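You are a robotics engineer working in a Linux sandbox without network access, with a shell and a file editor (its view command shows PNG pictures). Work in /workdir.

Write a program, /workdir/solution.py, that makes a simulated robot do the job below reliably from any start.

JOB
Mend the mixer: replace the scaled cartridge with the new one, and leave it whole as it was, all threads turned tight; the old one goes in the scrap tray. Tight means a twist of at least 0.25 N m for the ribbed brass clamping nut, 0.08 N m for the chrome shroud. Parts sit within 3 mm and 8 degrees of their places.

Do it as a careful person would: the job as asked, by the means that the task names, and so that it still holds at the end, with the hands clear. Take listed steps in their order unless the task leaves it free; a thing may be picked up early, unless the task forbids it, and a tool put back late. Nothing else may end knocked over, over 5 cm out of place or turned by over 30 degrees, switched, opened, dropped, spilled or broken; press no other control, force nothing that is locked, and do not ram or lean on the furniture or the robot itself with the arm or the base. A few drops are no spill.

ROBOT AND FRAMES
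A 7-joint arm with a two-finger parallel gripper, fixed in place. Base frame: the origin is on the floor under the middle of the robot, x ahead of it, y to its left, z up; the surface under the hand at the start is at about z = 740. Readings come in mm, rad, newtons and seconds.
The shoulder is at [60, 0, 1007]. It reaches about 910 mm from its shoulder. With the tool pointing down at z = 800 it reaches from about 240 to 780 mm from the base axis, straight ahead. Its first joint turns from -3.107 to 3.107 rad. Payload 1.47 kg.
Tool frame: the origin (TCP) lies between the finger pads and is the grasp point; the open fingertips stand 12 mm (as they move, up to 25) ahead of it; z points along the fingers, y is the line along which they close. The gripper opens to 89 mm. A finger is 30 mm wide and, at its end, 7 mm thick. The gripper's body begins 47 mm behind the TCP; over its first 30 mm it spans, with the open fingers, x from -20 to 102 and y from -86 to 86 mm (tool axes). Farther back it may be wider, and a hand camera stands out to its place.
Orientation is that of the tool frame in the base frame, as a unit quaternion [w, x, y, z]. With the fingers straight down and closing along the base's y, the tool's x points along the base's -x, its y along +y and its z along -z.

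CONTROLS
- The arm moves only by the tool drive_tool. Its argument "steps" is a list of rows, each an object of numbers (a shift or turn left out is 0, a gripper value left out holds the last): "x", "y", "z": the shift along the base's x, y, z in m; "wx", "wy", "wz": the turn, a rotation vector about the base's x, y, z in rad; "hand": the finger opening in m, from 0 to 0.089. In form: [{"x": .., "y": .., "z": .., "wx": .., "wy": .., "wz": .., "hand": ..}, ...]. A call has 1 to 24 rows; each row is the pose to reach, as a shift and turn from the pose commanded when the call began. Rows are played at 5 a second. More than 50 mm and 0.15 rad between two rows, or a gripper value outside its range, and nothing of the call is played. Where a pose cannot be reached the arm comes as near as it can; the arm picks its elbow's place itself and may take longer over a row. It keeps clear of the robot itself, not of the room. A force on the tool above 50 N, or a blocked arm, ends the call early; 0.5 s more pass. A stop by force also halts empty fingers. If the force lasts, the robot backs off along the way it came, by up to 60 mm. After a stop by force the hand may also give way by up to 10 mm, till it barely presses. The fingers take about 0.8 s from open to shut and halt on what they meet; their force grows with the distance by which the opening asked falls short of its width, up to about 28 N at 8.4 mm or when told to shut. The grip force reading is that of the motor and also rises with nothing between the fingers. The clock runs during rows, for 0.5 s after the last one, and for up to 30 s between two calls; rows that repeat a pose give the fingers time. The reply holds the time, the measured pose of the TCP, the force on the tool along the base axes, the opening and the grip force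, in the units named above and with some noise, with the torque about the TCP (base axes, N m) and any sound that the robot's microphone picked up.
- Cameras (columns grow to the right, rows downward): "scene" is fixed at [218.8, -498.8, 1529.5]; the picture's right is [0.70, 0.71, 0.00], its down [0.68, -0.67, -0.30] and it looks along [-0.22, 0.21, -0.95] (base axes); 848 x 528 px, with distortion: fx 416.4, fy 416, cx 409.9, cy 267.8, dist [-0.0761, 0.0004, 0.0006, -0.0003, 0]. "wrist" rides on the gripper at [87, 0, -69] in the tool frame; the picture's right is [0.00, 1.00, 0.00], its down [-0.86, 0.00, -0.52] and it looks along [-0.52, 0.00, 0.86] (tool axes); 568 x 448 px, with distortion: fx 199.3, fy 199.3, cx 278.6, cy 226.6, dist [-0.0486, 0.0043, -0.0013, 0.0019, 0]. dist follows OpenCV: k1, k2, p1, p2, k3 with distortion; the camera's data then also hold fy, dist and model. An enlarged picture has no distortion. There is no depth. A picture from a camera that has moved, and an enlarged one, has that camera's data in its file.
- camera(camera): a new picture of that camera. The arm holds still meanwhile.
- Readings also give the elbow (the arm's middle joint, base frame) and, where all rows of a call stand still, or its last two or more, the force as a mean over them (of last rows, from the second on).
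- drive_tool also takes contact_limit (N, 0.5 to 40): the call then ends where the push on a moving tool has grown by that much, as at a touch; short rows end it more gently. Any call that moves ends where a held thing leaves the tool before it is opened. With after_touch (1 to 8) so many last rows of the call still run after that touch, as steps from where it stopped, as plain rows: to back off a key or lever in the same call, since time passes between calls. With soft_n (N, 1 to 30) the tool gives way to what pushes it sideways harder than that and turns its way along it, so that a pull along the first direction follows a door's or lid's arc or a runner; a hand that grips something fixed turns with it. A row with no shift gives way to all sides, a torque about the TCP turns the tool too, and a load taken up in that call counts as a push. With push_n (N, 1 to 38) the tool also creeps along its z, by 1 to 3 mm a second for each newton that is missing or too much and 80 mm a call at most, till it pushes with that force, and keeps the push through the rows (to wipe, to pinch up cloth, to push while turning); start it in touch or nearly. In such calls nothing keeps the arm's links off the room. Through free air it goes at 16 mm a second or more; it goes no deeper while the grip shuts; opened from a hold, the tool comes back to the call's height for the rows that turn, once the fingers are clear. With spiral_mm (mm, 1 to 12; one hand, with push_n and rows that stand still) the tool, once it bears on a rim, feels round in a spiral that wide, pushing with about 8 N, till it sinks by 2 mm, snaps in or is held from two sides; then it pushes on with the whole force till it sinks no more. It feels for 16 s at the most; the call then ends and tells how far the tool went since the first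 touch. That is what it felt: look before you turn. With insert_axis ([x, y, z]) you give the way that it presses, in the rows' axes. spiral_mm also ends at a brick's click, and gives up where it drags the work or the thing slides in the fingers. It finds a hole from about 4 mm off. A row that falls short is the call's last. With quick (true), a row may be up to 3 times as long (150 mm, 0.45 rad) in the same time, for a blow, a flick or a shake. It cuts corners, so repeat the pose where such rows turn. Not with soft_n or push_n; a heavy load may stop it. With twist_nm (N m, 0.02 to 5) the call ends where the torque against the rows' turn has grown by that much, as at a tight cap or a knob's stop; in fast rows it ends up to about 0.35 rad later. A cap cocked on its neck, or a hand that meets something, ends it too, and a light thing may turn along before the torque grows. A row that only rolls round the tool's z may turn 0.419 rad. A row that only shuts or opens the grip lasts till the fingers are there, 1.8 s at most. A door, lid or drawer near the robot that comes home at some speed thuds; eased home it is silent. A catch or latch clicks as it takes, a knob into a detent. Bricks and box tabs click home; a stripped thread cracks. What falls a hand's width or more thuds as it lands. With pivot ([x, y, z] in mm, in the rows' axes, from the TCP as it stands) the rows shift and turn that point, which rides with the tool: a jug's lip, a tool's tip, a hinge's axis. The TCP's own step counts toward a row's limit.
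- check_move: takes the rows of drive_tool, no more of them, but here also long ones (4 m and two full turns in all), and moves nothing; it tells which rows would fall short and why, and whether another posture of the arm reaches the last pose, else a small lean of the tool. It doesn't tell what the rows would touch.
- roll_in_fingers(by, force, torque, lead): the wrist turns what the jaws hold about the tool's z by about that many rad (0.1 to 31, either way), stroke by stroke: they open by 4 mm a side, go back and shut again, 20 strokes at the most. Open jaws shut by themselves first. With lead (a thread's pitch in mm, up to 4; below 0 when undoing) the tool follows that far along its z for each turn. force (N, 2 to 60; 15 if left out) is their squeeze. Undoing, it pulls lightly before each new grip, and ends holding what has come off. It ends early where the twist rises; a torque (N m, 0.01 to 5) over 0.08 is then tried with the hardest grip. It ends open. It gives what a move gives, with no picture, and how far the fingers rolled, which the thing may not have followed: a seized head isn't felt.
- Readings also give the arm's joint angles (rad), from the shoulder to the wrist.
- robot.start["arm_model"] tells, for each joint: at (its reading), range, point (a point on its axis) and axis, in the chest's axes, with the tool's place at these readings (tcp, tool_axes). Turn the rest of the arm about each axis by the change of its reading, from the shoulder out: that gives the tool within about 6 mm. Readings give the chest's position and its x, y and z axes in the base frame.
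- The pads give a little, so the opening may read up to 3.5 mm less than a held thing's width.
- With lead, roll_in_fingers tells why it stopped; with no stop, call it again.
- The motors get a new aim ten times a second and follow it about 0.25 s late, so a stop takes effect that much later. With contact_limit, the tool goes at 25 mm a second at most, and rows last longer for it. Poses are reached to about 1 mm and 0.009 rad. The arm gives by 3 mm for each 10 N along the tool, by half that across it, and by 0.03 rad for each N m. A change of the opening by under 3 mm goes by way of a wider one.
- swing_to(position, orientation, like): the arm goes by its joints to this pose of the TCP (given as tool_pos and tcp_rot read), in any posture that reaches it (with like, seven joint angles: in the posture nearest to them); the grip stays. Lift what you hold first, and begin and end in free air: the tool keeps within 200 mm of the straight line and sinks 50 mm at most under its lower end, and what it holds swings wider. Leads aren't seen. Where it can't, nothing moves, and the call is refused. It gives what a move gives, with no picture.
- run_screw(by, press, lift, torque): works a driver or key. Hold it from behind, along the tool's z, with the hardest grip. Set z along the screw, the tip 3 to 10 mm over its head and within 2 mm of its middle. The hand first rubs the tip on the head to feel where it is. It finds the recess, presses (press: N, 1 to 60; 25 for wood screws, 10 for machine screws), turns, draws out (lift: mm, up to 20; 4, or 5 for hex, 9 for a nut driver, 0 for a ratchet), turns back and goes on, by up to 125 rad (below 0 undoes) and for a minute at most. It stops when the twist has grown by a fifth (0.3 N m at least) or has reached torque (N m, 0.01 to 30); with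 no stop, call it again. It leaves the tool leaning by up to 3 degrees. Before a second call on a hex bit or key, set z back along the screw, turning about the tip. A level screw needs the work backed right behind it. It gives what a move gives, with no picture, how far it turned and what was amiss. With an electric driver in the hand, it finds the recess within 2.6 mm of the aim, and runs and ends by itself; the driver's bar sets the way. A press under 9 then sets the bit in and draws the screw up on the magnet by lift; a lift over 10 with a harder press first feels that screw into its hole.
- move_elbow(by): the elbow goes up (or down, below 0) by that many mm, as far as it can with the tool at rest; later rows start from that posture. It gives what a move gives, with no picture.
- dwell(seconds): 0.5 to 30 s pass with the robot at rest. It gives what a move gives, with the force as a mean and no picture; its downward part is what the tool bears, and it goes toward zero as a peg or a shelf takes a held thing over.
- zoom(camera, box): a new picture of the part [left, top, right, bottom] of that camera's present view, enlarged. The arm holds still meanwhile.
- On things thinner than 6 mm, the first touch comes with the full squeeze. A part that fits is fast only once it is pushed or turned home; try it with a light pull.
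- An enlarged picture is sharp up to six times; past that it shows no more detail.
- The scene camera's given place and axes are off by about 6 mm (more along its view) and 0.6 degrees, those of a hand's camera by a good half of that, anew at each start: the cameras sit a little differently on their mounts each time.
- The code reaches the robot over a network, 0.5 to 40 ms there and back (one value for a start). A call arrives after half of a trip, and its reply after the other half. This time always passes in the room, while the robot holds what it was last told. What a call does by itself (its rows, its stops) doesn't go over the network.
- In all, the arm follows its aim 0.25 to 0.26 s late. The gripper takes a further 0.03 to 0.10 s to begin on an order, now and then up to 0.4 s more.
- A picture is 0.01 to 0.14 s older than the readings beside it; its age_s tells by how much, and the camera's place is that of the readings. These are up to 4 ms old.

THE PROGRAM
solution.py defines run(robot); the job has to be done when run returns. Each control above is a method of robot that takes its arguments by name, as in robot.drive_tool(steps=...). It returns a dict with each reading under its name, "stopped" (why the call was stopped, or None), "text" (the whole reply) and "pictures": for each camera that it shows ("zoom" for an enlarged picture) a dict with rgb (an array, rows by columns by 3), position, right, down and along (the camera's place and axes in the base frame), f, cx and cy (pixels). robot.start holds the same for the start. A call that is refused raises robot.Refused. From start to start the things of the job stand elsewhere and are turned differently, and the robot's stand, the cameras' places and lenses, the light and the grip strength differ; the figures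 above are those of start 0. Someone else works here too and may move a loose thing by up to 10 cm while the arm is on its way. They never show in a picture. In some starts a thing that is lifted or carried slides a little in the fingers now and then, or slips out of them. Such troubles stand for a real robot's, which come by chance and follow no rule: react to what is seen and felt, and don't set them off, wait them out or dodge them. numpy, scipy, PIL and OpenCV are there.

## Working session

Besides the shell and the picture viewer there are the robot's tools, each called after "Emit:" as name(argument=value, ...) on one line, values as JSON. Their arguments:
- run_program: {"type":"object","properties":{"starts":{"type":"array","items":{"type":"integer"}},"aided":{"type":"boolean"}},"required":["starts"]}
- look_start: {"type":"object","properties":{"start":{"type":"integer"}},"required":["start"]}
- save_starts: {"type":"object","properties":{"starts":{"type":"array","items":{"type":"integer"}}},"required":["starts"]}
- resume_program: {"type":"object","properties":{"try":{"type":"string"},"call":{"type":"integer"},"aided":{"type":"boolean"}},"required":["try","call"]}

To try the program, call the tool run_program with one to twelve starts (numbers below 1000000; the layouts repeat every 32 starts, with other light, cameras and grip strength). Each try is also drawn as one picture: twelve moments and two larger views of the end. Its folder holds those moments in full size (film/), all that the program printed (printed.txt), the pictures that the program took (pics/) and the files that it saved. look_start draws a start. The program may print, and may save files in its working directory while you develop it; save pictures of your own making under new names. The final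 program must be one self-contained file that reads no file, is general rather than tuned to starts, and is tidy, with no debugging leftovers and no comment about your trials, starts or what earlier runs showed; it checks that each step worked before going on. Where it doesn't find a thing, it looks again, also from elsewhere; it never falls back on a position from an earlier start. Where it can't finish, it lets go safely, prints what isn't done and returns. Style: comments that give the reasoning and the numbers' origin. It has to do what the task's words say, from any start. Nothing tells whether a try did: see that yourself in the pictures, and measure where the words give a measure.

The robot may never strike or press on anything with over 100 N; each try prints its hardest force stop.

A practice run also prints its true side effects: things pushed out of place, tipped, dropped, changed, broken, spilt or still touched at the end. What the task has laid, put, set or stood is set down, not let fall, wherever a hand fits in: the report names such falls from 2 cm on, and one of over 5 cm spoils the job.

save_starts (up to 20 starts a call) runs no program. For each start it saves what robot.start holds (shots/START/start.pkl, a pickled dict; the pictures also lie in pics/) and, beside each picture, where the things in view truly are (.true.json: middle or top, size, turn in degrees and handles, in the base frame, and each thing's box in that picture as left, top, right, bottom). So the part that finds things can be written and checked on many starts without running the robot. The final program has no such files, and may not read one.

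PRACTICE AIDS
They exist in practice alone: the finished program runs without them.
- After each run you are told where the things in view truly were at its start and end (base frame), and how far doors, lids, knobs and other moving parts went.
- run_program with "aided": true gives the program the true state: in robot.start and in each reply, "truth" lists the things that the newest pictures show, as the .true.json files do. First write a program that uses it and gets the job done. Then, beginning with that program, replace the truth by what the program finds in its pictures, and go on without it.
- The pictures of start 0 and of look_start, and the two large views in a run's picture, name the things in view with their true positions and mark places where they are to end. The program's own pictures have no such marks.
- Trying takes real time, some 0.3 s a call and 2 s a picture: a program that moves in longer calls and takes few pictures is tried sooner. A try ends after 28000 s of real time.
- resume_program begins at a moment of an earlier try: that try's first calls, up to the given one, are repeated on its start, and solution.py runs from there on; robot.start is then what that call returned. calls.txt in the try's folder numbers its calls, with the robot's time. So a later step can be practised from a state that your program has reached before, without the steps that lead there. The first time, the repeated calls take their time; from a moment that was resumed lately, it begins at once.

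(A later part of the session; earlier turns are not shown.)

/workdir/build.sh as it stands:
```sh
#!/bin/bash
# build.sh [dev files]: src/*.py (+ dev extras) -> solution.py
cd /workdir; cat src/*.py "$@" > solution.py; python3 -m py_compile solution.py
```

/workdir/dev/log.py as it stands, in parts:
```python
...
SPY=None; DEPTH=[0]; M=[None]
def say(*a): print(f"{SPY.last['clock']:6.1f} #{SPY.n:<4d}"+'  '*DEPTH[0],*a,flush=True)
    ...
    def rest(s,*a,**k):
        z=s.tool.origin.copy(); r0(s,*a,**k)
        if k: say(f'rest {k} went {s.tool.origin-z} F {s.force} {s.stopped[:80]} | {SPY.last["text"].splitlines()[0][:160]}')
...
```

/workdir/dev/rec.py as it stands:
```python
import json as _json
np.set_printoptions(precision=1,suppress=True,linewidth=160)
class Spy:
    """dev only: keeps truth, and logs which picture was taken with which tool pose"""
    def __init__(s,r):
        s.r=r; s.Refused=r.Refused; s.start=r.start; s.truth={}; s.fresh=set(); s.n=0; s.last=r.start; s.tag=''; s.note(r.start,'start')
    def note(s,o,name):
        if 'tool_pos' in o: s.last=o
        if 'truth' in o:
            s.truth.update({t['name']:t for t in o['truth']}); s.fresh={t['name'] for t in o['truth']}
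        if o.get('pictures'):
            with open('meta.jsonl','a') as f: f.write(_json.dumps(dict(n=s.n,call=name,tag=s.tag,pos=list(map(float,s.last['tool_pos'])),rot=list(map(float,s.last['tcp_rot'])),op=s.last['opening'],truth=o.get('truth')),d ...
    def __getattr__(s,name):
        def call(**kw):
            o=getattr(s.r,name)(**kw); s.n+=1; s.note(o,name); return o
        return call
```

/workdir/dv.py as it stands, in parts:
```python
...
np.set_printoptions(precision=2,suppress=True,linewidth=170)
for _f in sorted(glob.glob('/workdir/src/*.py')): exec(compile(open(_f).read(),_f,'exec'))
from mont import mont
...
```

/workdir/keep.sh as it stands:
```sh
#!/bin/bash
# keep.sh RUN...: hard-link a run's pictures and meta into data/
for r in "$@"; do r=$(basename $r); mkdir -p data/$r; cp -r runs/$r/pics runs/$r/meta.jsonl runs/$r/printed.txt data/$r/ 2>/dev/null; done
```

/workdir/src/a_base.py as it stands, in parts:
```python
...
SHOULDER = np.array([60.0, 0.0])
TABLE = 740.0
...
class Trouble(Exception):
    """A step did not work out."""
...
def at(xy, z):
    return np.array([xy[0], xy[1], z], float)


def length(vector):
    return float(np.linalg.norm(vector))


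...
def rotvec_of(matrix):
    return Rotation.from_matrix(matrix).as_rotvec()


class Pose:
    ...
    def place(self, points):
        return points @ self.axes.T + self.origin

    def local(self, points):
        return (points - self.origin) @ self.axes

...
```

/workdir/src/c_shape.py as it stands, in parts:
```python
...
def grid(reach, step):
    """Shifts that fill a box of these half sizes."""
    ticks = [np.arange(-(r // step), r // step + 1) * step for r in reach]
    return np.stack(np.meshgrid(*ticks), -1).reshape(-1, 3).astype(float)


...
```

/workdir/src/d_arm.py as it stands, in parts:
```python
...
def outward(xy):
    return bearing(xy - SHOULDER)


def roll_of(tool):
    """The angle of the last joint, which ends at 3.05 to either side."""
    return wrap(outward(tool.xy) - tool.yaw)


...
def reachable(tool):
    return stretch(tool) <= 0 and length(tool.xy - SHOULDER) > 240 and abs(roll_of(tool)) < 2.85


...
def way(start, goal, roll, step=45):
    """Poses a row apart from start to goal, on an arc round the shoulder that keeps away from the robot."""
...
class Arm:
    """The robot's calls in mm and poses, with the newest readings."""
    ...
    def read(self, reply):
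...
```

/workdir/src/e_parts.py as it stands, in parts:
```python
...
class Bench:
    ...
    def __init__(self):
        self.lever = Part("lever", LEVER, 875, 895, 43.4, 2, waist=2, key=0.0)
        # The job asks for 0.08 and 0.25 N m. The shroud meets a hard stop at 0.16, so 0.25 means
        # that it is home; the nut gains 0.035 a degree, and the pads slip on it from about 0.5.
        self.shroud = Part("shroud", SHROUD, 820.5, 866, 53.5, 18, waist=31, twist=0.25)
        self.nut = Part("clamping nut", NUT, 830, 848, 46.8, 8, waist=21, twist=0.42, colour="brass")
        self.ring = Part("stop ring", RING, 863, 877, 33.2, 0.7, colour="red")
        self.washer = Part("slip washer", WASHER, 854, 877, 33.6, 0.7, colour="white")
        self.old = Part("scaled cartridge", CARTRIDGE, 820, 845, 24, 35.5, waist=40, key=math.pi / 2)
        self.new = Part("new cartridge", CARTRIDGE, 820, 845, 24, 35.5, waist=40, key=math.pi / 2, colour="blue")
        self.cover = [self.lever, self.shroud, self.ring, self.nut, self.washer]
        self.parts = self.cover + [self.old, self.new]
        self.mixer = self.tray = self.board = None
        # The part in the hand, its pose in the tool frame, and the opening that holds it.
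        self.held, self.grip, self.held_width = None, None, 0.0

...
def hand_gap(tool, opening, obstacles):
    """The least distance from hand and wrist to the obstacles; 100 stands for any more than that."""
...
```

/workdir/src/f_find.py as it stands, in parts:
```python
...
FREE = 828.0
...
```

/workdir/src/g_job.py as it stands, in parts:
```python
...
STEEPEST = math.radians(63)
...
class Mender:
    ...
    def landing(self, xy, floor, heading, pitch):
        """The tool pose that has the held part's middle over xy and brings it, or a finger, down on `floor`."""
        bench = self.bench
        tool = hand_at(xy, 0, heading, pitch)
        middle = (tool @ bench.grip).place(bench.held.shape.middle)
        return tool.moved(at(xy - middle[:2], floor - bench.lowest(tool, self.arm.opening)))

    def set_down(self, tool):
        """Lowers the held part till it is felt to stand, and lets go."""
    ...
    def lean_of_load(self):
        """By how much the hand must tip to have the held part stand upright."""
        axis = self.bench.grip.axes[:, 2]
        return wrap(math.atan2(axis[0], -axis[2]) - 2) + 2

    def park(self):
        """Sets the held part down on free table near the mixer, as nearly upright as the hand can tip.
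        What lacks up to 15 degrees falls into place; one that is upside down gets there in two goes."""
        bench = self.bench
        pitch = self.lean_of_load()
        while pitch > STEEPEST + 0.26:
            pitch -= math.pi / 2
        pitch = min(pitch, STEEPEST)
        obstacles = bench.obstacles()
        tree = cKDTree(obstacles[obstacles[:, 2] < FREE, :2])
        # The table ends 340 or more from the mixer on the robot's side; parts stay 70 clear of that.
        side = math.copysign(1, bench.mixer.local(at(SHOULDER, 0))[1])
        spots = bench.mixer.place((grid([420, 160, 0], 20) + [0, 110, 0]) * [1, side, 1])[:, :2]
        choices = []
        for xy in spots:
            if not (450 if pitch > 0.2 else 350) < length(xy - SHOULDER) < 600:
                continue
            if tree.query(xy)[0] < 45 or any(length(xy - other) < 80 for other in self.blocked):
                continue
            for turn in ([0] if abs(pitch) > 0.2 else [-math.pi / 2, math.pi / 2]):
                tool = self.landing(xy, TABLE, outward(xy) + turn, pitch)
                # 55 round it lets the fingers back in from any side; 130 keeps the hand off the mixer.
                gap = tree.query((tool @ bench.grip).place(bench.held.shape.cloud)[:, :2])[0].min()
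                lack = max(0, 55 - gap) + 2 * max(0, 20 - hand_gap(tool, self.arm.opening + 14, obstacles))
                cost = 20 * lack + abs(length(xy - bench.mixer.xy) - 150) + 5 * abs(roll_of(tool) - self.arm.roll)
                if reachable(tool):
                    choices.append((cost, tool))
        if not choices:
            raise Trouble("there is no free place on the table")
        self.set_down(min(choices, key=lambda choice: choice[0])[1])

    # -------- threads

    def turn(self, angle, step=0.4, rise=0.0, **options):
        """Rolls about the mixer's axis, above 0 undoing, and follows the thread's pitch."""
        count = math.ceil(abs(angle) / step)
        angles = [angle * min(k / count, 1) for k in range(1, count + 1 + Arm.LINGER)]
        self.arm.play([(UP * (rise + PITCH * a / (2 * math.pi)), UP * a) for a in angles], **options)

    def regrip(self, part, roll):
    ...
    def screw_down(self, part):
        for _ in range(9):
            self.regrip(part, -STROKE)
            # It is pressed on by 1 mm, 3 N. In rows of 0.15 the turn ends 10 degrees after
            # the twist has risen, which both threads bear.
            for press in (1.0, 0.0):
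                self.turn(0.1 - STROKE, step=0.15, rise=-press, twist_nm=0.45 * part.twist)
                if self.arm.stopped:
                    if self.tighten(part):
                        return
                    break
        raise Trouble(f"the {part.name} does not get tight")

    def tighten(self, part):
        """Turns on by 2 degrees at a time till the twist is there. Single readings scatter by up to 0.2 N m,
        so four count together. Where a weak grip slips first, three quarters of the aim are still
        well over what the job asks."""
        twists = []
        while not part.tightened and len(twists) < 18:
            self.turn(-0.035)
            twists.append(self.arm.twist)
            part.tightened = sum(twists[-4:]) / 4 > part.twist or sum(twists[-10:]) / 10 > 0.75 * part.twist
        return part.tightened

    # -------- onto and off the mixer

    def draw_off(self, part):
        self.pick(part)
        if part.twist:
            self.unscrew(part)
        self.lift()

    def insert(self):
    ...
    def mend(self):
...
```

```bash
cd /workdir; ./keep.sh runs/022_*; cat > lg.sh <<'EOF'
#!/bin/bash
# compact log
grep -v -e "= regrip" -e "= in_place False" -e "  find [a-z ]*$" -e "  park $" -e "  insert $" -e "  tighten [a-z ]*$" -e "  unscrew " -e "  screw_down " -e "feel \[ -0.  -0. -22.\]" "$1/printed.txt" | sed -e 's/ cpu [0-9.]*$//' -e 's/  */ /g' -e 's/\[ /[/g' -e 's/ \]/]/g' | awk '/turn -0.04/{for(i=1;i<=NF;i++) if($i=="Tz") t=t" "$(i+1); next} {if(t!=""){print "    Tz:"t; t=""} print}' | cut -c1-${2:-190}
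EOF
./lg.sh runs/022_start26
```

```text
 0.0 #0 survey 
 26.9 #15 = candidates [array([726., 417.])]
 26.9 #15 = survey mixer [564.8 400.3] 90.1 mount [-4.6 1.3 -1.] tray [510.8 184.3] new [725.6 417.5] board [850.2 705.1] err [-0.2 0.3] 0.1
 26.9 #15 take_off lever True
 40.9 #18 = pick op 43.2 tool [564.8 400.9 900.8] tilt 0 roll -0.93
 43.4 #20 = look_in_hand 0.58 grip [-0.5 0. 25.6] [564.7 400.3 910.9] yaw 90.4 tilt 0.0 | err [-0.5 -0.1 0.9] ttilt 3 dyaw 0.4
 59.2 #27 = set_down [414.4 400.4 765.6] tilt 0
 59.2 #27 take_off shroud True
 69.6 #33 = pick op 53.5 tool [564.9 400.1 860.9] tilt 0 roll -1.56
 71.2 #34 turn 1.04 went 0.97 Tz 0.05 F [0.5 0.6 -1.9] 
 82.8 #39 turn 4.84 went 4.50 Tz 0.02 F [0.5 0.2 -1.9] 
 97.2 #46 turn 4.87 went 4.53 Tz 0.00 F [-0.3 -0.5 -0.5] 
 104.0 #50 = look_in_hand 0.73 grip [1.1 -0.2 39.1] [564.3 400.4 913.1] yaw 8.9 tilt 1.1 | err [-1.2 0.4 0.2] ttilt 0
 119.3 #57 = set_down [395.5 299.7 779.1] tilt 1
 119.3 #57 take_off stop ring True
 129.2 #63 = pick op 33.7 tool [565.1 400.5 889.] tilt 0 roll -1.52
 132.1 #65 = look_in_hand 0.65 grip [-0. -0.1 25.1] [564.4 399.6 911.5] yaw 90.1 tilt 0.0 | err [-0.6 -0.4 1.] ttilt 0
 147.5 #72 = set_down [315. 359.9 765.1] tilt 0
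 147.5 #72 take_off clamping nut True
 158.7 #78 = pick op 47.6 tool [564.7 400.3 861.9] tilt 0 roll -1.52
 160.2 #79 turn 1.08 went 1.00 Tz -0.03 F [-2.9 -2.6 -0.3] 
 173.6 #85 turn 4.85 went 4.50 Tz -0.04 F [-2.9 -1.4 0.5] 
 187.2 #91 turn 4.87 went 4.52 Tz 0.00 F [2.5 -0.5 -2.9] 
 200.6 #97 turn 4.86 went 4.52 Tz -0.05 F [-2.4 0.4 -3.3] 
 213.1 #102 turn 4.86 went 4.52 Tz 0.02 F [0.1 0.2 -0.7] 
 219.4 #106 = look_in_hand 0.71 grip [0.1 -0. 27.5] [565. 399.7 916.] yaw 8.8 tilt 0.3 | err [-0.1 -0.3 0.6] ttilt 0
 232.3 #111 = set_down [314.8 519.8 767.5] tilt 0
 232.3 #111 take_off slip washer True
 241.6 #116 = pick op 33.8 tool [565.3 400.4 879.2] tilt 0 roll -1.23
 244.9 #118 = look_in_hand 0.71 grip [-0. -0.1 25.5] [565.7 401.5 910.9] yaw 90.1 tilt 0.0 | err [-0.3 -0.5 -0.4] ttilt 0
 264.5 #126 = set_down [375.1 200.1 765.5] tilt 0
 264.5 #126 scrap scaled cartridge True
 274.0 #131 = pick op 23.8 tool [564.9 400.4 881.] tilt 0 roll 1.62
 282.1 #134 = find_tray [508.8 185.3] true [510.0, 184.0, 744.0]
 282.1 #135 = look_in_hand 0.64 grip [-1.3 -0.1 60.8] [444.6 156.8 899.6] yaw -105.6 tilt 0.5 | err [-0.5 -0.6 0.1] ttilt 0 dyaw 0.4
 294.6 #140 = set_down [509.5 185.5 804.8] tilt 1
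 294.6 #140 scrap scaled cartridge False
 308.3 #146 = note scaled cartridge 0.74 [509.4 184.6 744.3] yaw -106.1 tilt 0.0 | err [0. 0.2 -0.2] ttilt 0 dyaw -0.1
 308.3 #146 put_on new cartridge True
 328.4 #152 = note new cartridge 0.79 [717.2 415.5 740.] yaw 12.1 tilt 0.0 | err [-0.3 -0.2 -0.5] ttilt 0 dyaw 1.1
 352.4 #160 = pick op 24.1 tool [710.7 410. 805.1] tilt 20 roll -0.31
 357.0 #162 = look_in_hand 0.67 grip [-14.3 -0.2 63.4] [717.4 415.8 828.6] yaw 12.4 tilt 0.2 | err [-0.2 0.3 0.1] ttilt 0 dyaw 1.4
 370.0 #167 = set_down [607.3 118.6 804.6] tilt 20
 370.0 #167 put_on new cartridge False
 384.4 #173 = note new cartridge 0.78 [615.2 121.4 740.] yaw -22.6 tilt 0.0 | err [0.5 -0.2 -0.5] ttilt 0 dyaw 1.4
 403.9 #179 = pick op 23.7 tool [614.5 120.8 801.1] tilt 0 roll 1.68
 416.3 #183 = look_in_hand 0.62 grip [-0.7 -0.1 60.5] [565.1 400.7 911.6] yaw 179.2 tilt 0.1 | err [-0.4 -0.4 0.1] ttilt 0 dyaw 0.2
 435.6 #195 feel [-0. -0. -20.7] -> True went [-0.3 1.2 -16.5] F [0. -0.8 -0.8]
 436.7 #196 rest {'push_n': 15} went [0.2 0.1 -0.1] F [-4. -3.2 10.2] | clock: 436.7
 436.7 #196 = insert [564.7 400.7 820.1] yaw -179.8 tilt 0.0 | err [-0.8 -0.3 -0.4] ttilt 0 dyaw 1.2
 439.8 #198 put_on new cartridge False
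 451.3 #204 = note new cartridge 0.74 [564.8 400.7 820.5] yaw -179.9 tilt 0.0 | err [0.3 -0.3 -0.] ttilt 0 dyaw 1.1
 451.3 #204 = in_place True
 451.3 #204 put_on slip washer True
 464.5 #210 = note slip washer 0.98 [374.9 200.6 740.] yaw -81.0 tilt 0.0 | err [-0.1 -0.4 0.7] ttilt 0
 473.7 #214 = pick op 33.9 tool [374.7 200.5 765.5] tilt 0 roll -0.87
 488.4 #220 = look_in_hand 0.70 grip [0.1 0. 25.7] [565.4 401.1 911.4] yaw 89.9 tilt 0.2 | err [0.4 0.1 0.1] ttilt 0
 502.6 #229 feel [-0. -0. -19.9] -> True went [1.5 0.4 -16.1] F [0.5 0.3 1.]
 502.6 #229 = insert [565.9 400.6 853.8] yaw 89.9 tilt 0.2 | err [-0.1 0.6 -0.5] ttilt 0
 505.2 #231 put_on slip washer False
 513.8 #235 = note slip washer 0.89 [565.8 400.4 853.5] yaw 90.1 tilt 0.0 | err [-0.2 0.4 0.2] ttilt 0
 513.8 #235 = in_place True
 513.8 #235 put_on clamping nut True
 521.8 #239 = note clamping nut 0.77 [313.8 520.7 740.] yaw -13.7 tilt 0.0 | err [-0.2 -0.3 0.5] ttilt 0
 535.6 #244 = pick op 47.5 tool [314. 520.9 771.4] tilt 0 roll 1.07
 547.2 #249 = look_in_hand 0.74 grip [-0.2 -0.1 30.9] [564.8 399.6 910.8] yaw 90.0 tilt 0.1 | err [-0.2 0.6 0.4] ttilt 0
 561.4 #258 feel [-0. -0. -16.2] -> True went [-0.2 -0.2 0.] F [0.2 0.5 0.9]
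 563.9 #259 rest {'push_n': 10, 'spiral_mm': 3} went [-0.8 0.4 -7.4] F [-1.2 -0.7 4.2] stopped in row 3: it sank and bears again, or is held from two sides; the comman | clock: 563.9
 563.9 #259 = insert [564.9 400. 834.8] yaw 90.5 tilt 0.2 | err [-0.1 0. 0.4] ttilt 0
 575.2 #265 turn -2.50 went -2.33 Tz 0.02 F [1.7 3.3 2.5] 
 579.5 #266 turn -2.50 went -2.32 Tz 0.03 F [1.4 2.5 3.] 
 590.2 #270 turn -2.50 went -2.33 Tz 0.05 F [-0.7 0.3 2.4] 
 594.5 #271 turn -2.50 went -2.31 Tz -0.01 F [0.7 2.3 2.6] 
 605.8 #275 turn -2.50 went -2.33 Tz -0.05 F [-0.8 0.2 2.6] 
 610.1 #276 turn -2.50 went -2.31 Tz -0.03 F [-3.6 -0.9 3.6] 
 622.9 #281 turn -2.50 went -2.33 Tz -0.02 F [2.9 1.2 1.9] 
 625.6 #282 turn -2.50 went -1.33 Tz -0.09 F [3.3 1. -0.1] stopped in row 12: the torque grew by th
    Tz: 0.22 0.13 0.36 0.32 0.30 0.41 0.36 0.12 0.26 0.05 -0.03 -0.08 0.16 0.45 0.48 0.51 0.58
 644.8 #299 = tighten True
 648.4 #301 put_on clamping nut False
 656.2 #305 = note clamping nut 0.78 [564.9 400.2 830.1] yaw 90.1 tilt 0.0 | err [-0.1 0.2 0.6] ttilt 0
 656.2 #305 = in_place True
 656.2 #305 put_on stop ring True
 667.0 #311 = note stop ring 0.85 [317.1 361.4 740.] yaw 106.2 tilt 0.0 | err [0.1 -0.6 0.5] ttilt 0
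 676.7 #315 = pick op 33.6 tool [316.7 361. 765.5] tilt 0 roll 0.89
 686.5 #320 = look_in_hand 0.76 grip [-0.9 -0.1 26.3] [563.9 400.7 911.3] yaw 90.2 tilt 1.1 | err [-1. 0.7 -1.2] ttilt 0
 698.1 #328 feel [-0. -0. -8.] -> True went [-0.4 -0.1 -4.7] F [1.1 -1.5 0.]
 701.7 #331 = look_in_hand 0.74 grip [-0.9 -0. 26.3] [564.5 400.3 911.] yaw 90.2 tilt 0.1 | err [-1.5 0.3 -0.5] ttilt 1
 713.1 #338 feel [-0. -0. -10.4] -> True went [0. -0.1 -7.1] F [0.1 0.1 0.]
 713.1 #338 = insert [564.2 400.5 862.3] yaw 90.2 tilt 0.1 | err [-0.8 0.5 -0.2] ttilt 0
 715.8 #340 put_on stop ring False
 721.5 #344 = note stop ring 0.75 [565.3 400.1 862.9] yaw 90.1 tilt 0.0 | err [0.3 0.1 0.4] ttilt 0
 721.5 #344 = in_place True
 721.5 #344 put_on shroud True
 731.9 #350 = note shroud 0.73 [395.5 299.6 740.5] yaw -30.6 tilt 1.2 | err [0.1 0.2 0.6] ttilt 0
 744.9 #354 = pick op 53.9 tool [395. 299.1 780.5] tilt 0 roll 1.15
 756.8 #359 = look_in_hand 0.64 grip [0.4 -1.1 39.7] [563.6 400.8 912.1] yaw 89.8 tilt 0.4 | err [-0.2 0.7 0.2] ttilt 1
 769.5 #368 feel [-0. -0. -8.] -> True went [-0.6 0.1 -2.4] F [0.1 0.1 -0.2]
 789.6 #369 rest {'push_n': 10, 'spiral_mm': 3} went [0.9 -0.9 -42.5] F [-0.2 0.2 6.] | clock: 789.6
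 789.6 #369 = insert [564.1 398.1 821.4] yaw 90.7 tilt 1.5 | err [-0.3 -1.5 -1.5] ttilt 0
 799.2 #373 turn -2.50 went -2.32 Tz 0.05 F [-0.8 -1.1 3.5] 
 803.6 #374 turn -2.50 went -2.32 Tz -0.01 F [-0.8 -0.3 3.9] 
 816.5 #380 turn -2.50 went -2.34 Tz 0.00 F [-2.3 -2.1 2.7] 
 819.6 #381 turn -2.50 went -1.60 Tz -0.15 F [0.3 0.6 1.1] stopped in row 13: the torque grew by th
    Tz: 0.15 0.13 0.17 0.44 0.48
 825.2 #386 = tighten True
 828.0 #388 put_on shroud False
 835.2 #392 = note shroud 0.62 [564.8 400.4 820.4] yaw 90.1 tilt 0.0 | err [-0.2 0.4 0.5] ttilt 0
 835.2 #392 = in_place True
 835.2 #392 put_on lever True
 845.8 #398 = note lever 0.72 [417.5 400.8 738.4] yaw 137.7 tilt 1.7 | err [0.1 0.6 -1.4] ttilt 0 dyaw -1.3
 872.3 #405 = pick op 43.5 tool [418.1 400.8 764.4] tilt 0 roll -1.34
 882.3 #410 = look_in_hand 0.62 grip [0.4 0.3 25.8] [565.3 399.7 911.2] yaw 90.4 tilt 0.2 | err [0. -0.7 -0.9] ttilt 2 dyaw -0.6
 894.6 #418 feel [-0. -0. -16.6] -> True went [0.2 -0.3 -12.7] F [0.6 -0.4 0.]
 895.7 #419 rest {'push_n': 15} went [0.1 0.1 -0.1] F [-1.4 -2.6 9.1] | clock: 895.7
 895.7 #419 = insert [565.6 400.2 874.8] yaw 89.9 tilt 0.6 | err [0.5 -0.3 -1.1] ttilt 1 dyaw -1.1
 898.7 #421 put_on lever False
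 904.3 #425 = note lever 0.71 [564.9 400. 875.1] yaw 89.6 tilt 0.1 | err [-0.9 -0.3 0.1] ttilt 3 dyaw 0.6
 904.3 #425 = in_place True
The mixer is mended.
 910.5 #426 end
```

```bash
cd /workdir && ./lg.sh runs/022_start4 | awk '/scrap scaled cartridge False/{p=1} p' | head -50; ./lg.sh runs/022_start4 | head -3; ./lg.sh runs/022_start4 | grep -v "^ [0-9]"
```

```text
 291.6 #142 scrap scaled cartridge False
 305.6 #148 = note scaled cartridge 0.61 [100.6 -660.6 745.] yaw 26.3 tilt 0.7 | err [0.6 0.4 0.5] ttilt 0 dyaw 4.3
 305.6 #148 put_on new cartridge True
 332.0 #158 = note new cartridge 0.72 [378.2 -585.5 740.] yaw 126.9 tilt 0.0 | err [0.3 0.7 -0.5] ttilt 0 dyaw 2.9
 362.8 #165 = pick op 23.5 tool [379.7 -586.9 801.6] tilt 5 roll 2.42
new cartridge: the part slipped out of the fingers
 366.5 #166 free_hand 
 369.7 #168 put_on new cartridge False
 381.3 #174 = candidates [array([384., -628.]), array([380., -636.]), array([496., -638.]), array([384., -451.]), array([415., -431.]), array([213., -537.]), array([155., -596.]), array([167
 395.7 #182 = note new cartridge 0.61 [379.7 -603.9 757.5] yaw -1.2 tilt 90.0 | err [1.7 -0.4 -1.8] ttilt 90 dyaw -91.2
 418.3 #186 = pick op 34.6 tool [379.1 -642.8 775.1] tilt 5 roll 0.41
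 423.0 #188 = look_in_hand 0.46 grip [-44.8 -0.1 15.6] [380.7 -598.2 846.2] yaw 8.4 tilt 95.7 | err [1.7 4.6 -7.6] ttilt 90 dyaw -82.6
 438.4 #193 = set_down [59.2 -492.2 783.3] tilt 11
 438.4 #193 put_on new cartridge False
 449.8 #199 = note new cartridge 0.60 [23.4 -493.4 758.3] yaw 90.3 tilt 90.0 | err [0.9 1.6 -0.9] ttilt 90 dyaw -89.7
 474.4 #203 = pick op 34.6 tool [65. -492.6 776.6] tilt 5 roll -1.49
 478.9 #205 = look_in_hand 0.60 grip [-39.9 -0.5 21.8] [24.2 -493.4 846.2] yaw 90.3 tilt 90.0 | err [0.7 2.7 -1.] ttilt 90 dyaw -89.7
 490.5 #210 = set_down [59.7 -492.5 777.3] tilt 5
 490.5 #210 put_on new cartridge False
 501.6 #216 = note new cartridge 0.66 [17. -491.5 758.2] yaw 89.6 tilt 90.0 | err [0.5 2. -1.] ttilt 90 dyaw -89.4
 526.0 #220 = pick op 34.6 tool [58.1 -492.4 776.1] tilt 5 roll -1.47
 530.6 #222 = look_in_hand 0.57 grip [-39.4 -0.2 21.7] [16.3 -491.8 847.4] yaw 89.6 tilt 90.0 | err [-0.2 1.7 -0.9] ttilt 90 dyaw -89.4
 542.1 #227 = set_down [59.3 -492.3 777.6] tilt 5
 542.1 #227 put_on new cartridge False
 553.2 #233 = note new cartridge 0.64 [18.6 -492.5 758.] yaw 89.4 tilt 90.0 | err [0.1 2. -1.3] ttilt 90 dyaw -89.6
 576.9 #238 = pick op 34.3 tool [60.5 -492.7 775.3] tilt 5 roll -1.46
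 581.4 #240 = look_in_hand 0.60 grip [-40.3 -0.3 20.6] [18.7 -492.2 848.5] yaw 89.2 tilt 89.9 | err [0.2 2.2 -1.7] ttilt 90 dyaw -89.8
 593.2 #245 = set_down [60. -492.5 776.5] tilt 5
 593.2 #245 put_on new cartridge False
 604.3 #251 = note new cartridge 0.65 [18.4 -491.7 758.1] yaw 89.5 tilt 90.0 | err [-0.1 1.8 -1.1] ttilt 90 dyaw -89.5
 629.4 #255 = pick op 34.3 tool [60.2 -492.2 775.7] tilt 5 roll -1.46
 633.9 #257 = look_in_hand 0.59 grip [-40.1 -0.3 21.4] [19. -491.8 846.5] yaw 89.5 tilt 90.0 | err [0.5 2.7 -0.7] ttilt 90 dyaw -89.5
 646.0 #262 = set_down [60. -492.4 777.] tilt 5
 646.0 #262 put_on new cartridge False
 657.1 #268 = note new cartridge 0.65 [17.5 -492.2 758.2] yaw 89.6 tilt 90.0 | err [0. 2.2 -1.1] ttilt 90 dyaw -89.4
 682.3 #273 = pick op 34.3 tool [58.8 -492.2 775.9] tilt 5 roll -1.46
 686.8 #275 = look_in_hand 0.59 grip [-39.5 -0.4 21.5] [17.3 -491.7 847.4] yaw 89.6 tilt 90.0 | err [-0.2 1.8 -1.9] ttilt 90 dyaw -89.4
 698.7 #280 = set_down [59.4 -492.5 777.5] tilt 5
 698.7 #280 put_on new cartridge False
 709.9 #286 = note new cartridge 0.66 [17.9 -492.6 757.7] yaw -89.9 tilt 90.0 | err [0.4 0.7 -1.6] ttilt 90 dyaw 91.1
 735.9 #291 = pick op 34.4 tool [60.2 -492.6 775.5] tilt 5 roll -1.47
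 740.4 #293 = look_in_hand 0.58 grip [-40.6 -0.3 21.2] [17.6 -493.3 847.4] yaw -89.7 tilt 89.9 | err [0.1 -0. -1.8] ttilt 90 dyaw 91.3
 752.7 #298 = set_down [60.4 -492.3 776.8] tilt 5
 752.7 #298 put_on new cartridge False
 763.9 #304 = note new cartridge 0.66 [19. -491.3 758.2] yaw 89.0 tilt 90.0 | err [0.5 1.9 -1.] ttilt 90 dyaw -89.0
 789.3 #309 = pick op 34.3 tool [60.4 -492.6 776.2] tilt 5 roll -1.45
 793.9 #311 = look_in_hand 0.58 grip [-39.8 -0.2 21.7] [18.4 -492.1 847.2] yaw 89.0 tilt 90.0 | err [-0.1 2.1 -1.] ttilt 90 dyaw -89.0
 805.6 #316 = set_down [59.6 -492.4 777.5] tilt 5
 805.6 #316 put_on new cartridge False
 816.7 #322 = note new cartridge 0.63 [18.7 -492.3 758.2] yaw 89.6 tilt 90.0 | err [0.2 2.2 -1.1] ttilt 90 dyaw -89.4
 0.0 #0 survey 
 26.1 #15 = candidates [array([385., -576.])]
 26.1 #15 = survey mixer [329.3 -540.9] 45.1 mount [-3.1 0.1 -4.] tray [98.3 -660.9] new [385.3 -575.7] board [652.3 -471.] err [0.3 0.1] 0.1
new cartridge: the part slipped out of the fingers
Stopped: it did not work in ten goes. Not done: fit the new cartridge; fit the slip washer; fit the clamping nut; fit the stop ring; fit the shroud; fit the lever.
```

View /workdir/runs/022_start4/film.png

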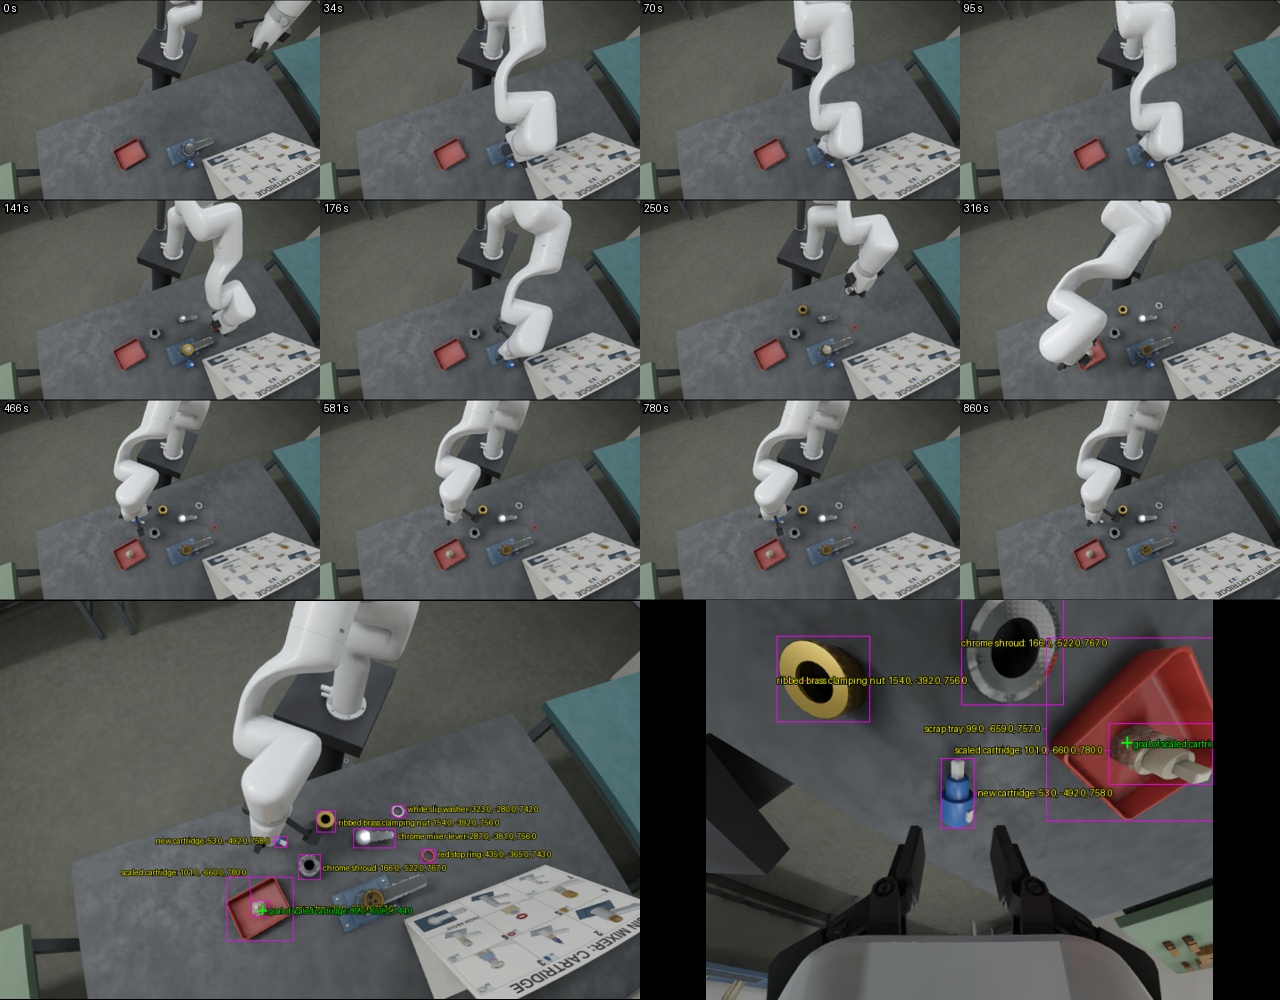

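```bash
cd /workdir && cat > tq.py <<'EOF'
import json,sys
for run in sys.argv[1:]:
    M=[json.loads(l) for l in open(f'{run}/meta.jsonl')]
    for name,short in (('ribbed brass clamping nut','clamping nut'),('chrome shroud','shroud')):
        hand=fin=None
        for m in M:
            t=next((t for t in m['truth'] or [] if t['name']==name),None)
            if t and m['tag'].startswith('look_in_hand') and t['centre'][2]>900: hand=t['yaw']
            if t and t['centre'][2]<860: fin=t['yaw']
        print(run,short,'turned past 3 / 1 turns:',(hand-fin)%360)
EOF
python3 tq.py data/021_start3 data/022_start26; cat runs/019_start3/printed.txt | cut -c1-600 | grep -n -i -A6 "nut" | tail -32
```

```text
data/021_start3 clamping nut turned past 3 / 1 turns: 14.0
data/021_start3 shroud turned past 3 / 1 turns: 182.0
data/022_start26 clamping nut turned past 3 / 1 turns: 16.0
data/022_start26 shroud turned past 3 / 1 turns: 181.0
```

```bash
cd /workdir && cat > ed.py <<'EOF'
def sub(path,old,new):
    s=open(path).read(); assert s.count(old)==1,(path,old,s.count(old)); open(path,'w').write(s.replace(old,new))
def between(path,a,b,new):
    s=open(path).read(); i=s.index(a); j=s.index(b,i); open(path,'w').write(s[:i]+new+s[j:])
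A,B,C,D,E,F,G=['/workdir/src/'+n+'.py' for n in 'a_base b_view c_shape d_arm e_parts f_find g_job'.split()]
EOF
python3 - <<'EOF'
from ed import *
between(G,"    def tighten(self, part):","    # -------- onto and off",'''    def tighten(self, part):
        """Turns on by 2 degrees at a time till the thread has borne the twist in two readings; these rise and
        fall as the pads slip over the ribs. For a weak grip 0.85 of the aim will do, still over what the job asks."""
        twists = [0.0]
        for count in range(18):
            self.turn(-0.035)
            twists.append(self.arm.twist)
            if sorted(twists)[-2] > part.twist * (1 if count < 12 else 0.85):
                part.tightened = True
                break
        return part.tightened

''')
sub(G,"twist_nm=0.45 * part.twist","twist_nm=0.5 * part.twist")
sub(E,"twist=0.25)","twist=0.2)")
sub(E,"twist=0.42,","twist=0.36,")
sub(E,"so 0.25 means","so 0.2 means")
between(G,"    def park(self):","    # -------- threads",'''    def park(self):
        """Sets the held part down on free table near the mixer, as nearly upright as the hand can tip.
        What lacks up to 20 degrees falls into place; one that is upside down gets there in two goes."""
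        bench = self.bench
        pitch, stands = self.lean_of_load(), True
        while pitch > STEEPEST + 0.35:
            pitch, stands = pitch - math.pi / 2, False
        pitch = min(pitch, STEEPEST)
        obstacles = bench.obstacles()
        tree = cKDTree(obstacles[obstacles[:, 2] < FREE, :2])
        # The table ends 340 or more from the mixer on the robot's side; parts stay 70 clear of that.
        side = math.copysign(1, bench.mixer.local(at(SHOULDER, 0))[1])
        spots = bench.mixer.place((grid([480, 160, 0], 20) + [0, 110, 0]) * [1, side, 1])[:, :2]
        choices = []
        for xy in spots:
            if not (450 if pitch > 0.2 else 350) < length(xy - SHOULDER) < (600 if stands else 540):
                continue
            if tree.query(xy)[0] < 45 or any(length(xy - other) < 80 for other in self.blocked):
                continue
            for turn in ([0] if abs(pitch) > 0.2 else [-math.pi / 2, math.pi / 2]):
                tool = self.landing(xy, TABLE, outward(xy) + turn, pitch)
                # 55 round it lets the fingers back in from any side; for another go the hand's body needs room too.
                gap = tree.query((tool @ bench.grip).place(bench.held.shape.cloud)[:, :2])[0].min()
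                lack = max(0, (55 if stands else 130) - gap)
                lack += 2 * max(0, 20 - hand_gap(tool, self.arm.opening + 14, obstacles))
                cost = 20 * lack + abs(length(xy - bench.mixer.xy) - 150) + 5 * abs(roll_of(tool) - self.arm.roll)
                if reachable(tool):
                    choices.append((cost, tool))
        if not choices:
            raise Trouble("there is no free place on the table")
        self.set_down(min(choices, key=lambda choice: choice[0])[1])

''')
EOF
cat > dev/drop.py <<'EOF'
# dev only: lets parts fall on the way, to exercise the recovery
DROPS={'lever':1,'shroud':1,'stop ring':1,'clamping nut':1,'slip washer':1,'scaled cartridge':1,'new cartridge':1}
def main(m):
    import random
    rnd=random.Random(int(abs(SPY.start['tool_pos'][0])*10)+SEED)
    mv=Arm.move
    def move(s,goal,opening=None,step=45):
        p=m.bench.held
        if p and DROPS.get(p.name,0)>0 and length(goal.xy-s.tool.xy)>90:
            DROPS[p.name]-=1
            path=way(s.tool,goal,s.roll,step)[:24]; k=rnd.randint(1,max(1,len(path)-2)); base=path[0]; path=path[1:k+3]
            steps=[dict(zip(("x","y","z","wx","wy","wz"),map(float,(*((q.origin-base.origin)/1000),*rotvec_of(q.axes@base.axes.T))))) for q in path]
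            for st in steps[k-1:]: st['hand']=min(0.089,(s.opening+8)/1000)
            s.read(SPY.drive_tool(steps=steps)); s.rest(2,0); say('DROPPED',p.name,s.tool.origin)
            raise Trouble('the part slipped out of the fingers (dev)')
        mv(s,goal,opening,step)
    Arm.move=move
    m.mend()
SEED=0
EOF
./build.sh dev/rec.py dev/log.py dev/drop.py
```

```text
(no output)
```

Emit:
run_program(starts=[10], aided=true)

```text
start 10: the program ran to its end; ended at 864 s after 375 calls; force stops 0; side effects: mx worn was dropped, not set down; mx dome was dropped, not set down; mx lever was dropped, not set down; mx nut was dropped, not set down; picture: runs/023_start10/film.png
truly, at the start (base frame, mm): new cartridge middle [521.0, 117.0, 776.0], turned -45.0 degrees; chrome mixer lever middle [615.0, 280.0, 891.0], turned -90.0 degrees; chrome shroud middle [615.0, 250.0, 847.0], turned -90.0 degrees; scrap top [761.0, 193.0, 744.0], turned 113.0 degrees
truly, at the end (base frame, mm): new cartridge middle [521.0, 117.0, 776.0], turned -45.0 degrees; white slip washer middle [619.0, 111.0, 748.0], turned 177.0 degrees; red stop ring middle [622.0, 128.0, 743.0], turned -107.0 degrees; chrome mixer lever middle [466.0, 260.0, 756.0], turned -47.0 degrees; ribbed brass clamping nut middle [461.0, 317.0, 756.0], turned -42.0 degrees; chrome shroud middle [526.0, -351.0, 767.0], turned 158.0 degrees; scaled cartridge middle [690.0, 179.0, 776.0], turned -21.0 degrees; scrap top [761.0, 193.0, 744.0], turned 113.0 degrees; scrap tray middle [761.0, 193.0, 757.0], turned 113.0 degrees; leaflet middle [873.0, 563.0, 873.0], turned -91.0 degrees
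ray([503., 292.]), array([554., 399.])] cpu 0.5
 844.5 #361      = note scaled cartridge 0.19 [608.4 418.6 757.5] yaw -169.8 tilt 90.0 | err [-76.8 204.4 -18.5] ttilt 0 dyaw -58.8 cpu 0.0
 859.6 #368      = candidates [array([630., 578.]), array([597., 385.]), array([707., 256.]), array([504., 297.]), array([549., 234.]), array([415., 368.]), array([520., 232.]), array([385., 396.]), array([419., 307.]), array([482., 107.])] cpu 0.5
Traceback (most recent call last):
  File "solution.py", line 1601, in run
    try: main(M[0])
         ~~~~^^^^^^
  File "solution.py", line 1622, in main
    m.mend()
    ~~~~~~^^
  File "solution.py", line 1509, in mend
    self.see_through(*steps[0][1:])
    ~~~~~~~~~~~~~~~~^^^^^^^^^^^^^^^
  File "solution.py", line 1492, in see_through
    if step(part, attempt == 0):
       ~~~~^^^^^^^^^^^^^^^^^^^^
  File "solution.py", line 1554, in g
    try: r=f(self,*a,**k)
           ~^^^^^^^^^^^^^
  File "solution.py", line 1424, in scrap
    self.finder.find(part)
    ~~~~~~~~~~~~~~~~^^^^^^
  File "solution.py", line 1554, in g
    try: r=f(self,*a,**k)
           ~^^^^^^^^^^^^^
  File "solution.py", line 1093, in find
    if self.look_on_table(part, xy):
       ~~~~~~~~~~~~~~~~~~^^^^^^^^^^
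  File "solution.py", line 1043, in look_on_table
    fit = best_fit(shape, views, poses, [24, 24, 0], [3, 3, 0, 0, 0, turn], others=others)
  File "solution.py", line 482, in best_fit
    pose = search(shape, views, guesses, grid(reach, step) @ axes.T, step, others)
  File "solution.py", line 426, in search
    scores = np.array([support(shape, views, pose, shifts, step / 2, others, most=160) for pose in poses])
                       ~~~~~~~^^^^^^^^^^^^^^^^^^^^^^^^^^^^^^^^^^^^^^^^^^^^^^^^^^^^^^^^
  File "solution.py", line 413, in support
    total += saturated(edge_strength(view, pixels, normals, blur_for(view, pose, reach))).sum(1)
                       ~~~~~~~~~~~~~^^^^^^^^^^^^^^^^^^^^^^^^^^^^^^^^^^^^^^^^^^^^^^^^^^^^
  File "solution.py", line 389, in edge_strength
    du, dv = (view.sample(slope, pixels) for slope in view.slopes(blur))
    ^^^^^^
  File "solution.py", line 389, in <genexpr>
    du, dv = (view.sample(slope, pixels) for slope in view.slopes(blur))
              ~~~~~~~~~~~^^^^^^^^^^^^^^^
  File "solution.py", line 155, in sample
    rows = pixels.reshape(-1, pixels.shape[-2], 2).astype(np.float32)
           ~~~~~~~~~~~~~~^^^^^^^^^^^^^^^^^^^^^^^^^
ValueError: cannot reshape array of size 0 into shape (0,2)
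 863.6 #375  end
```

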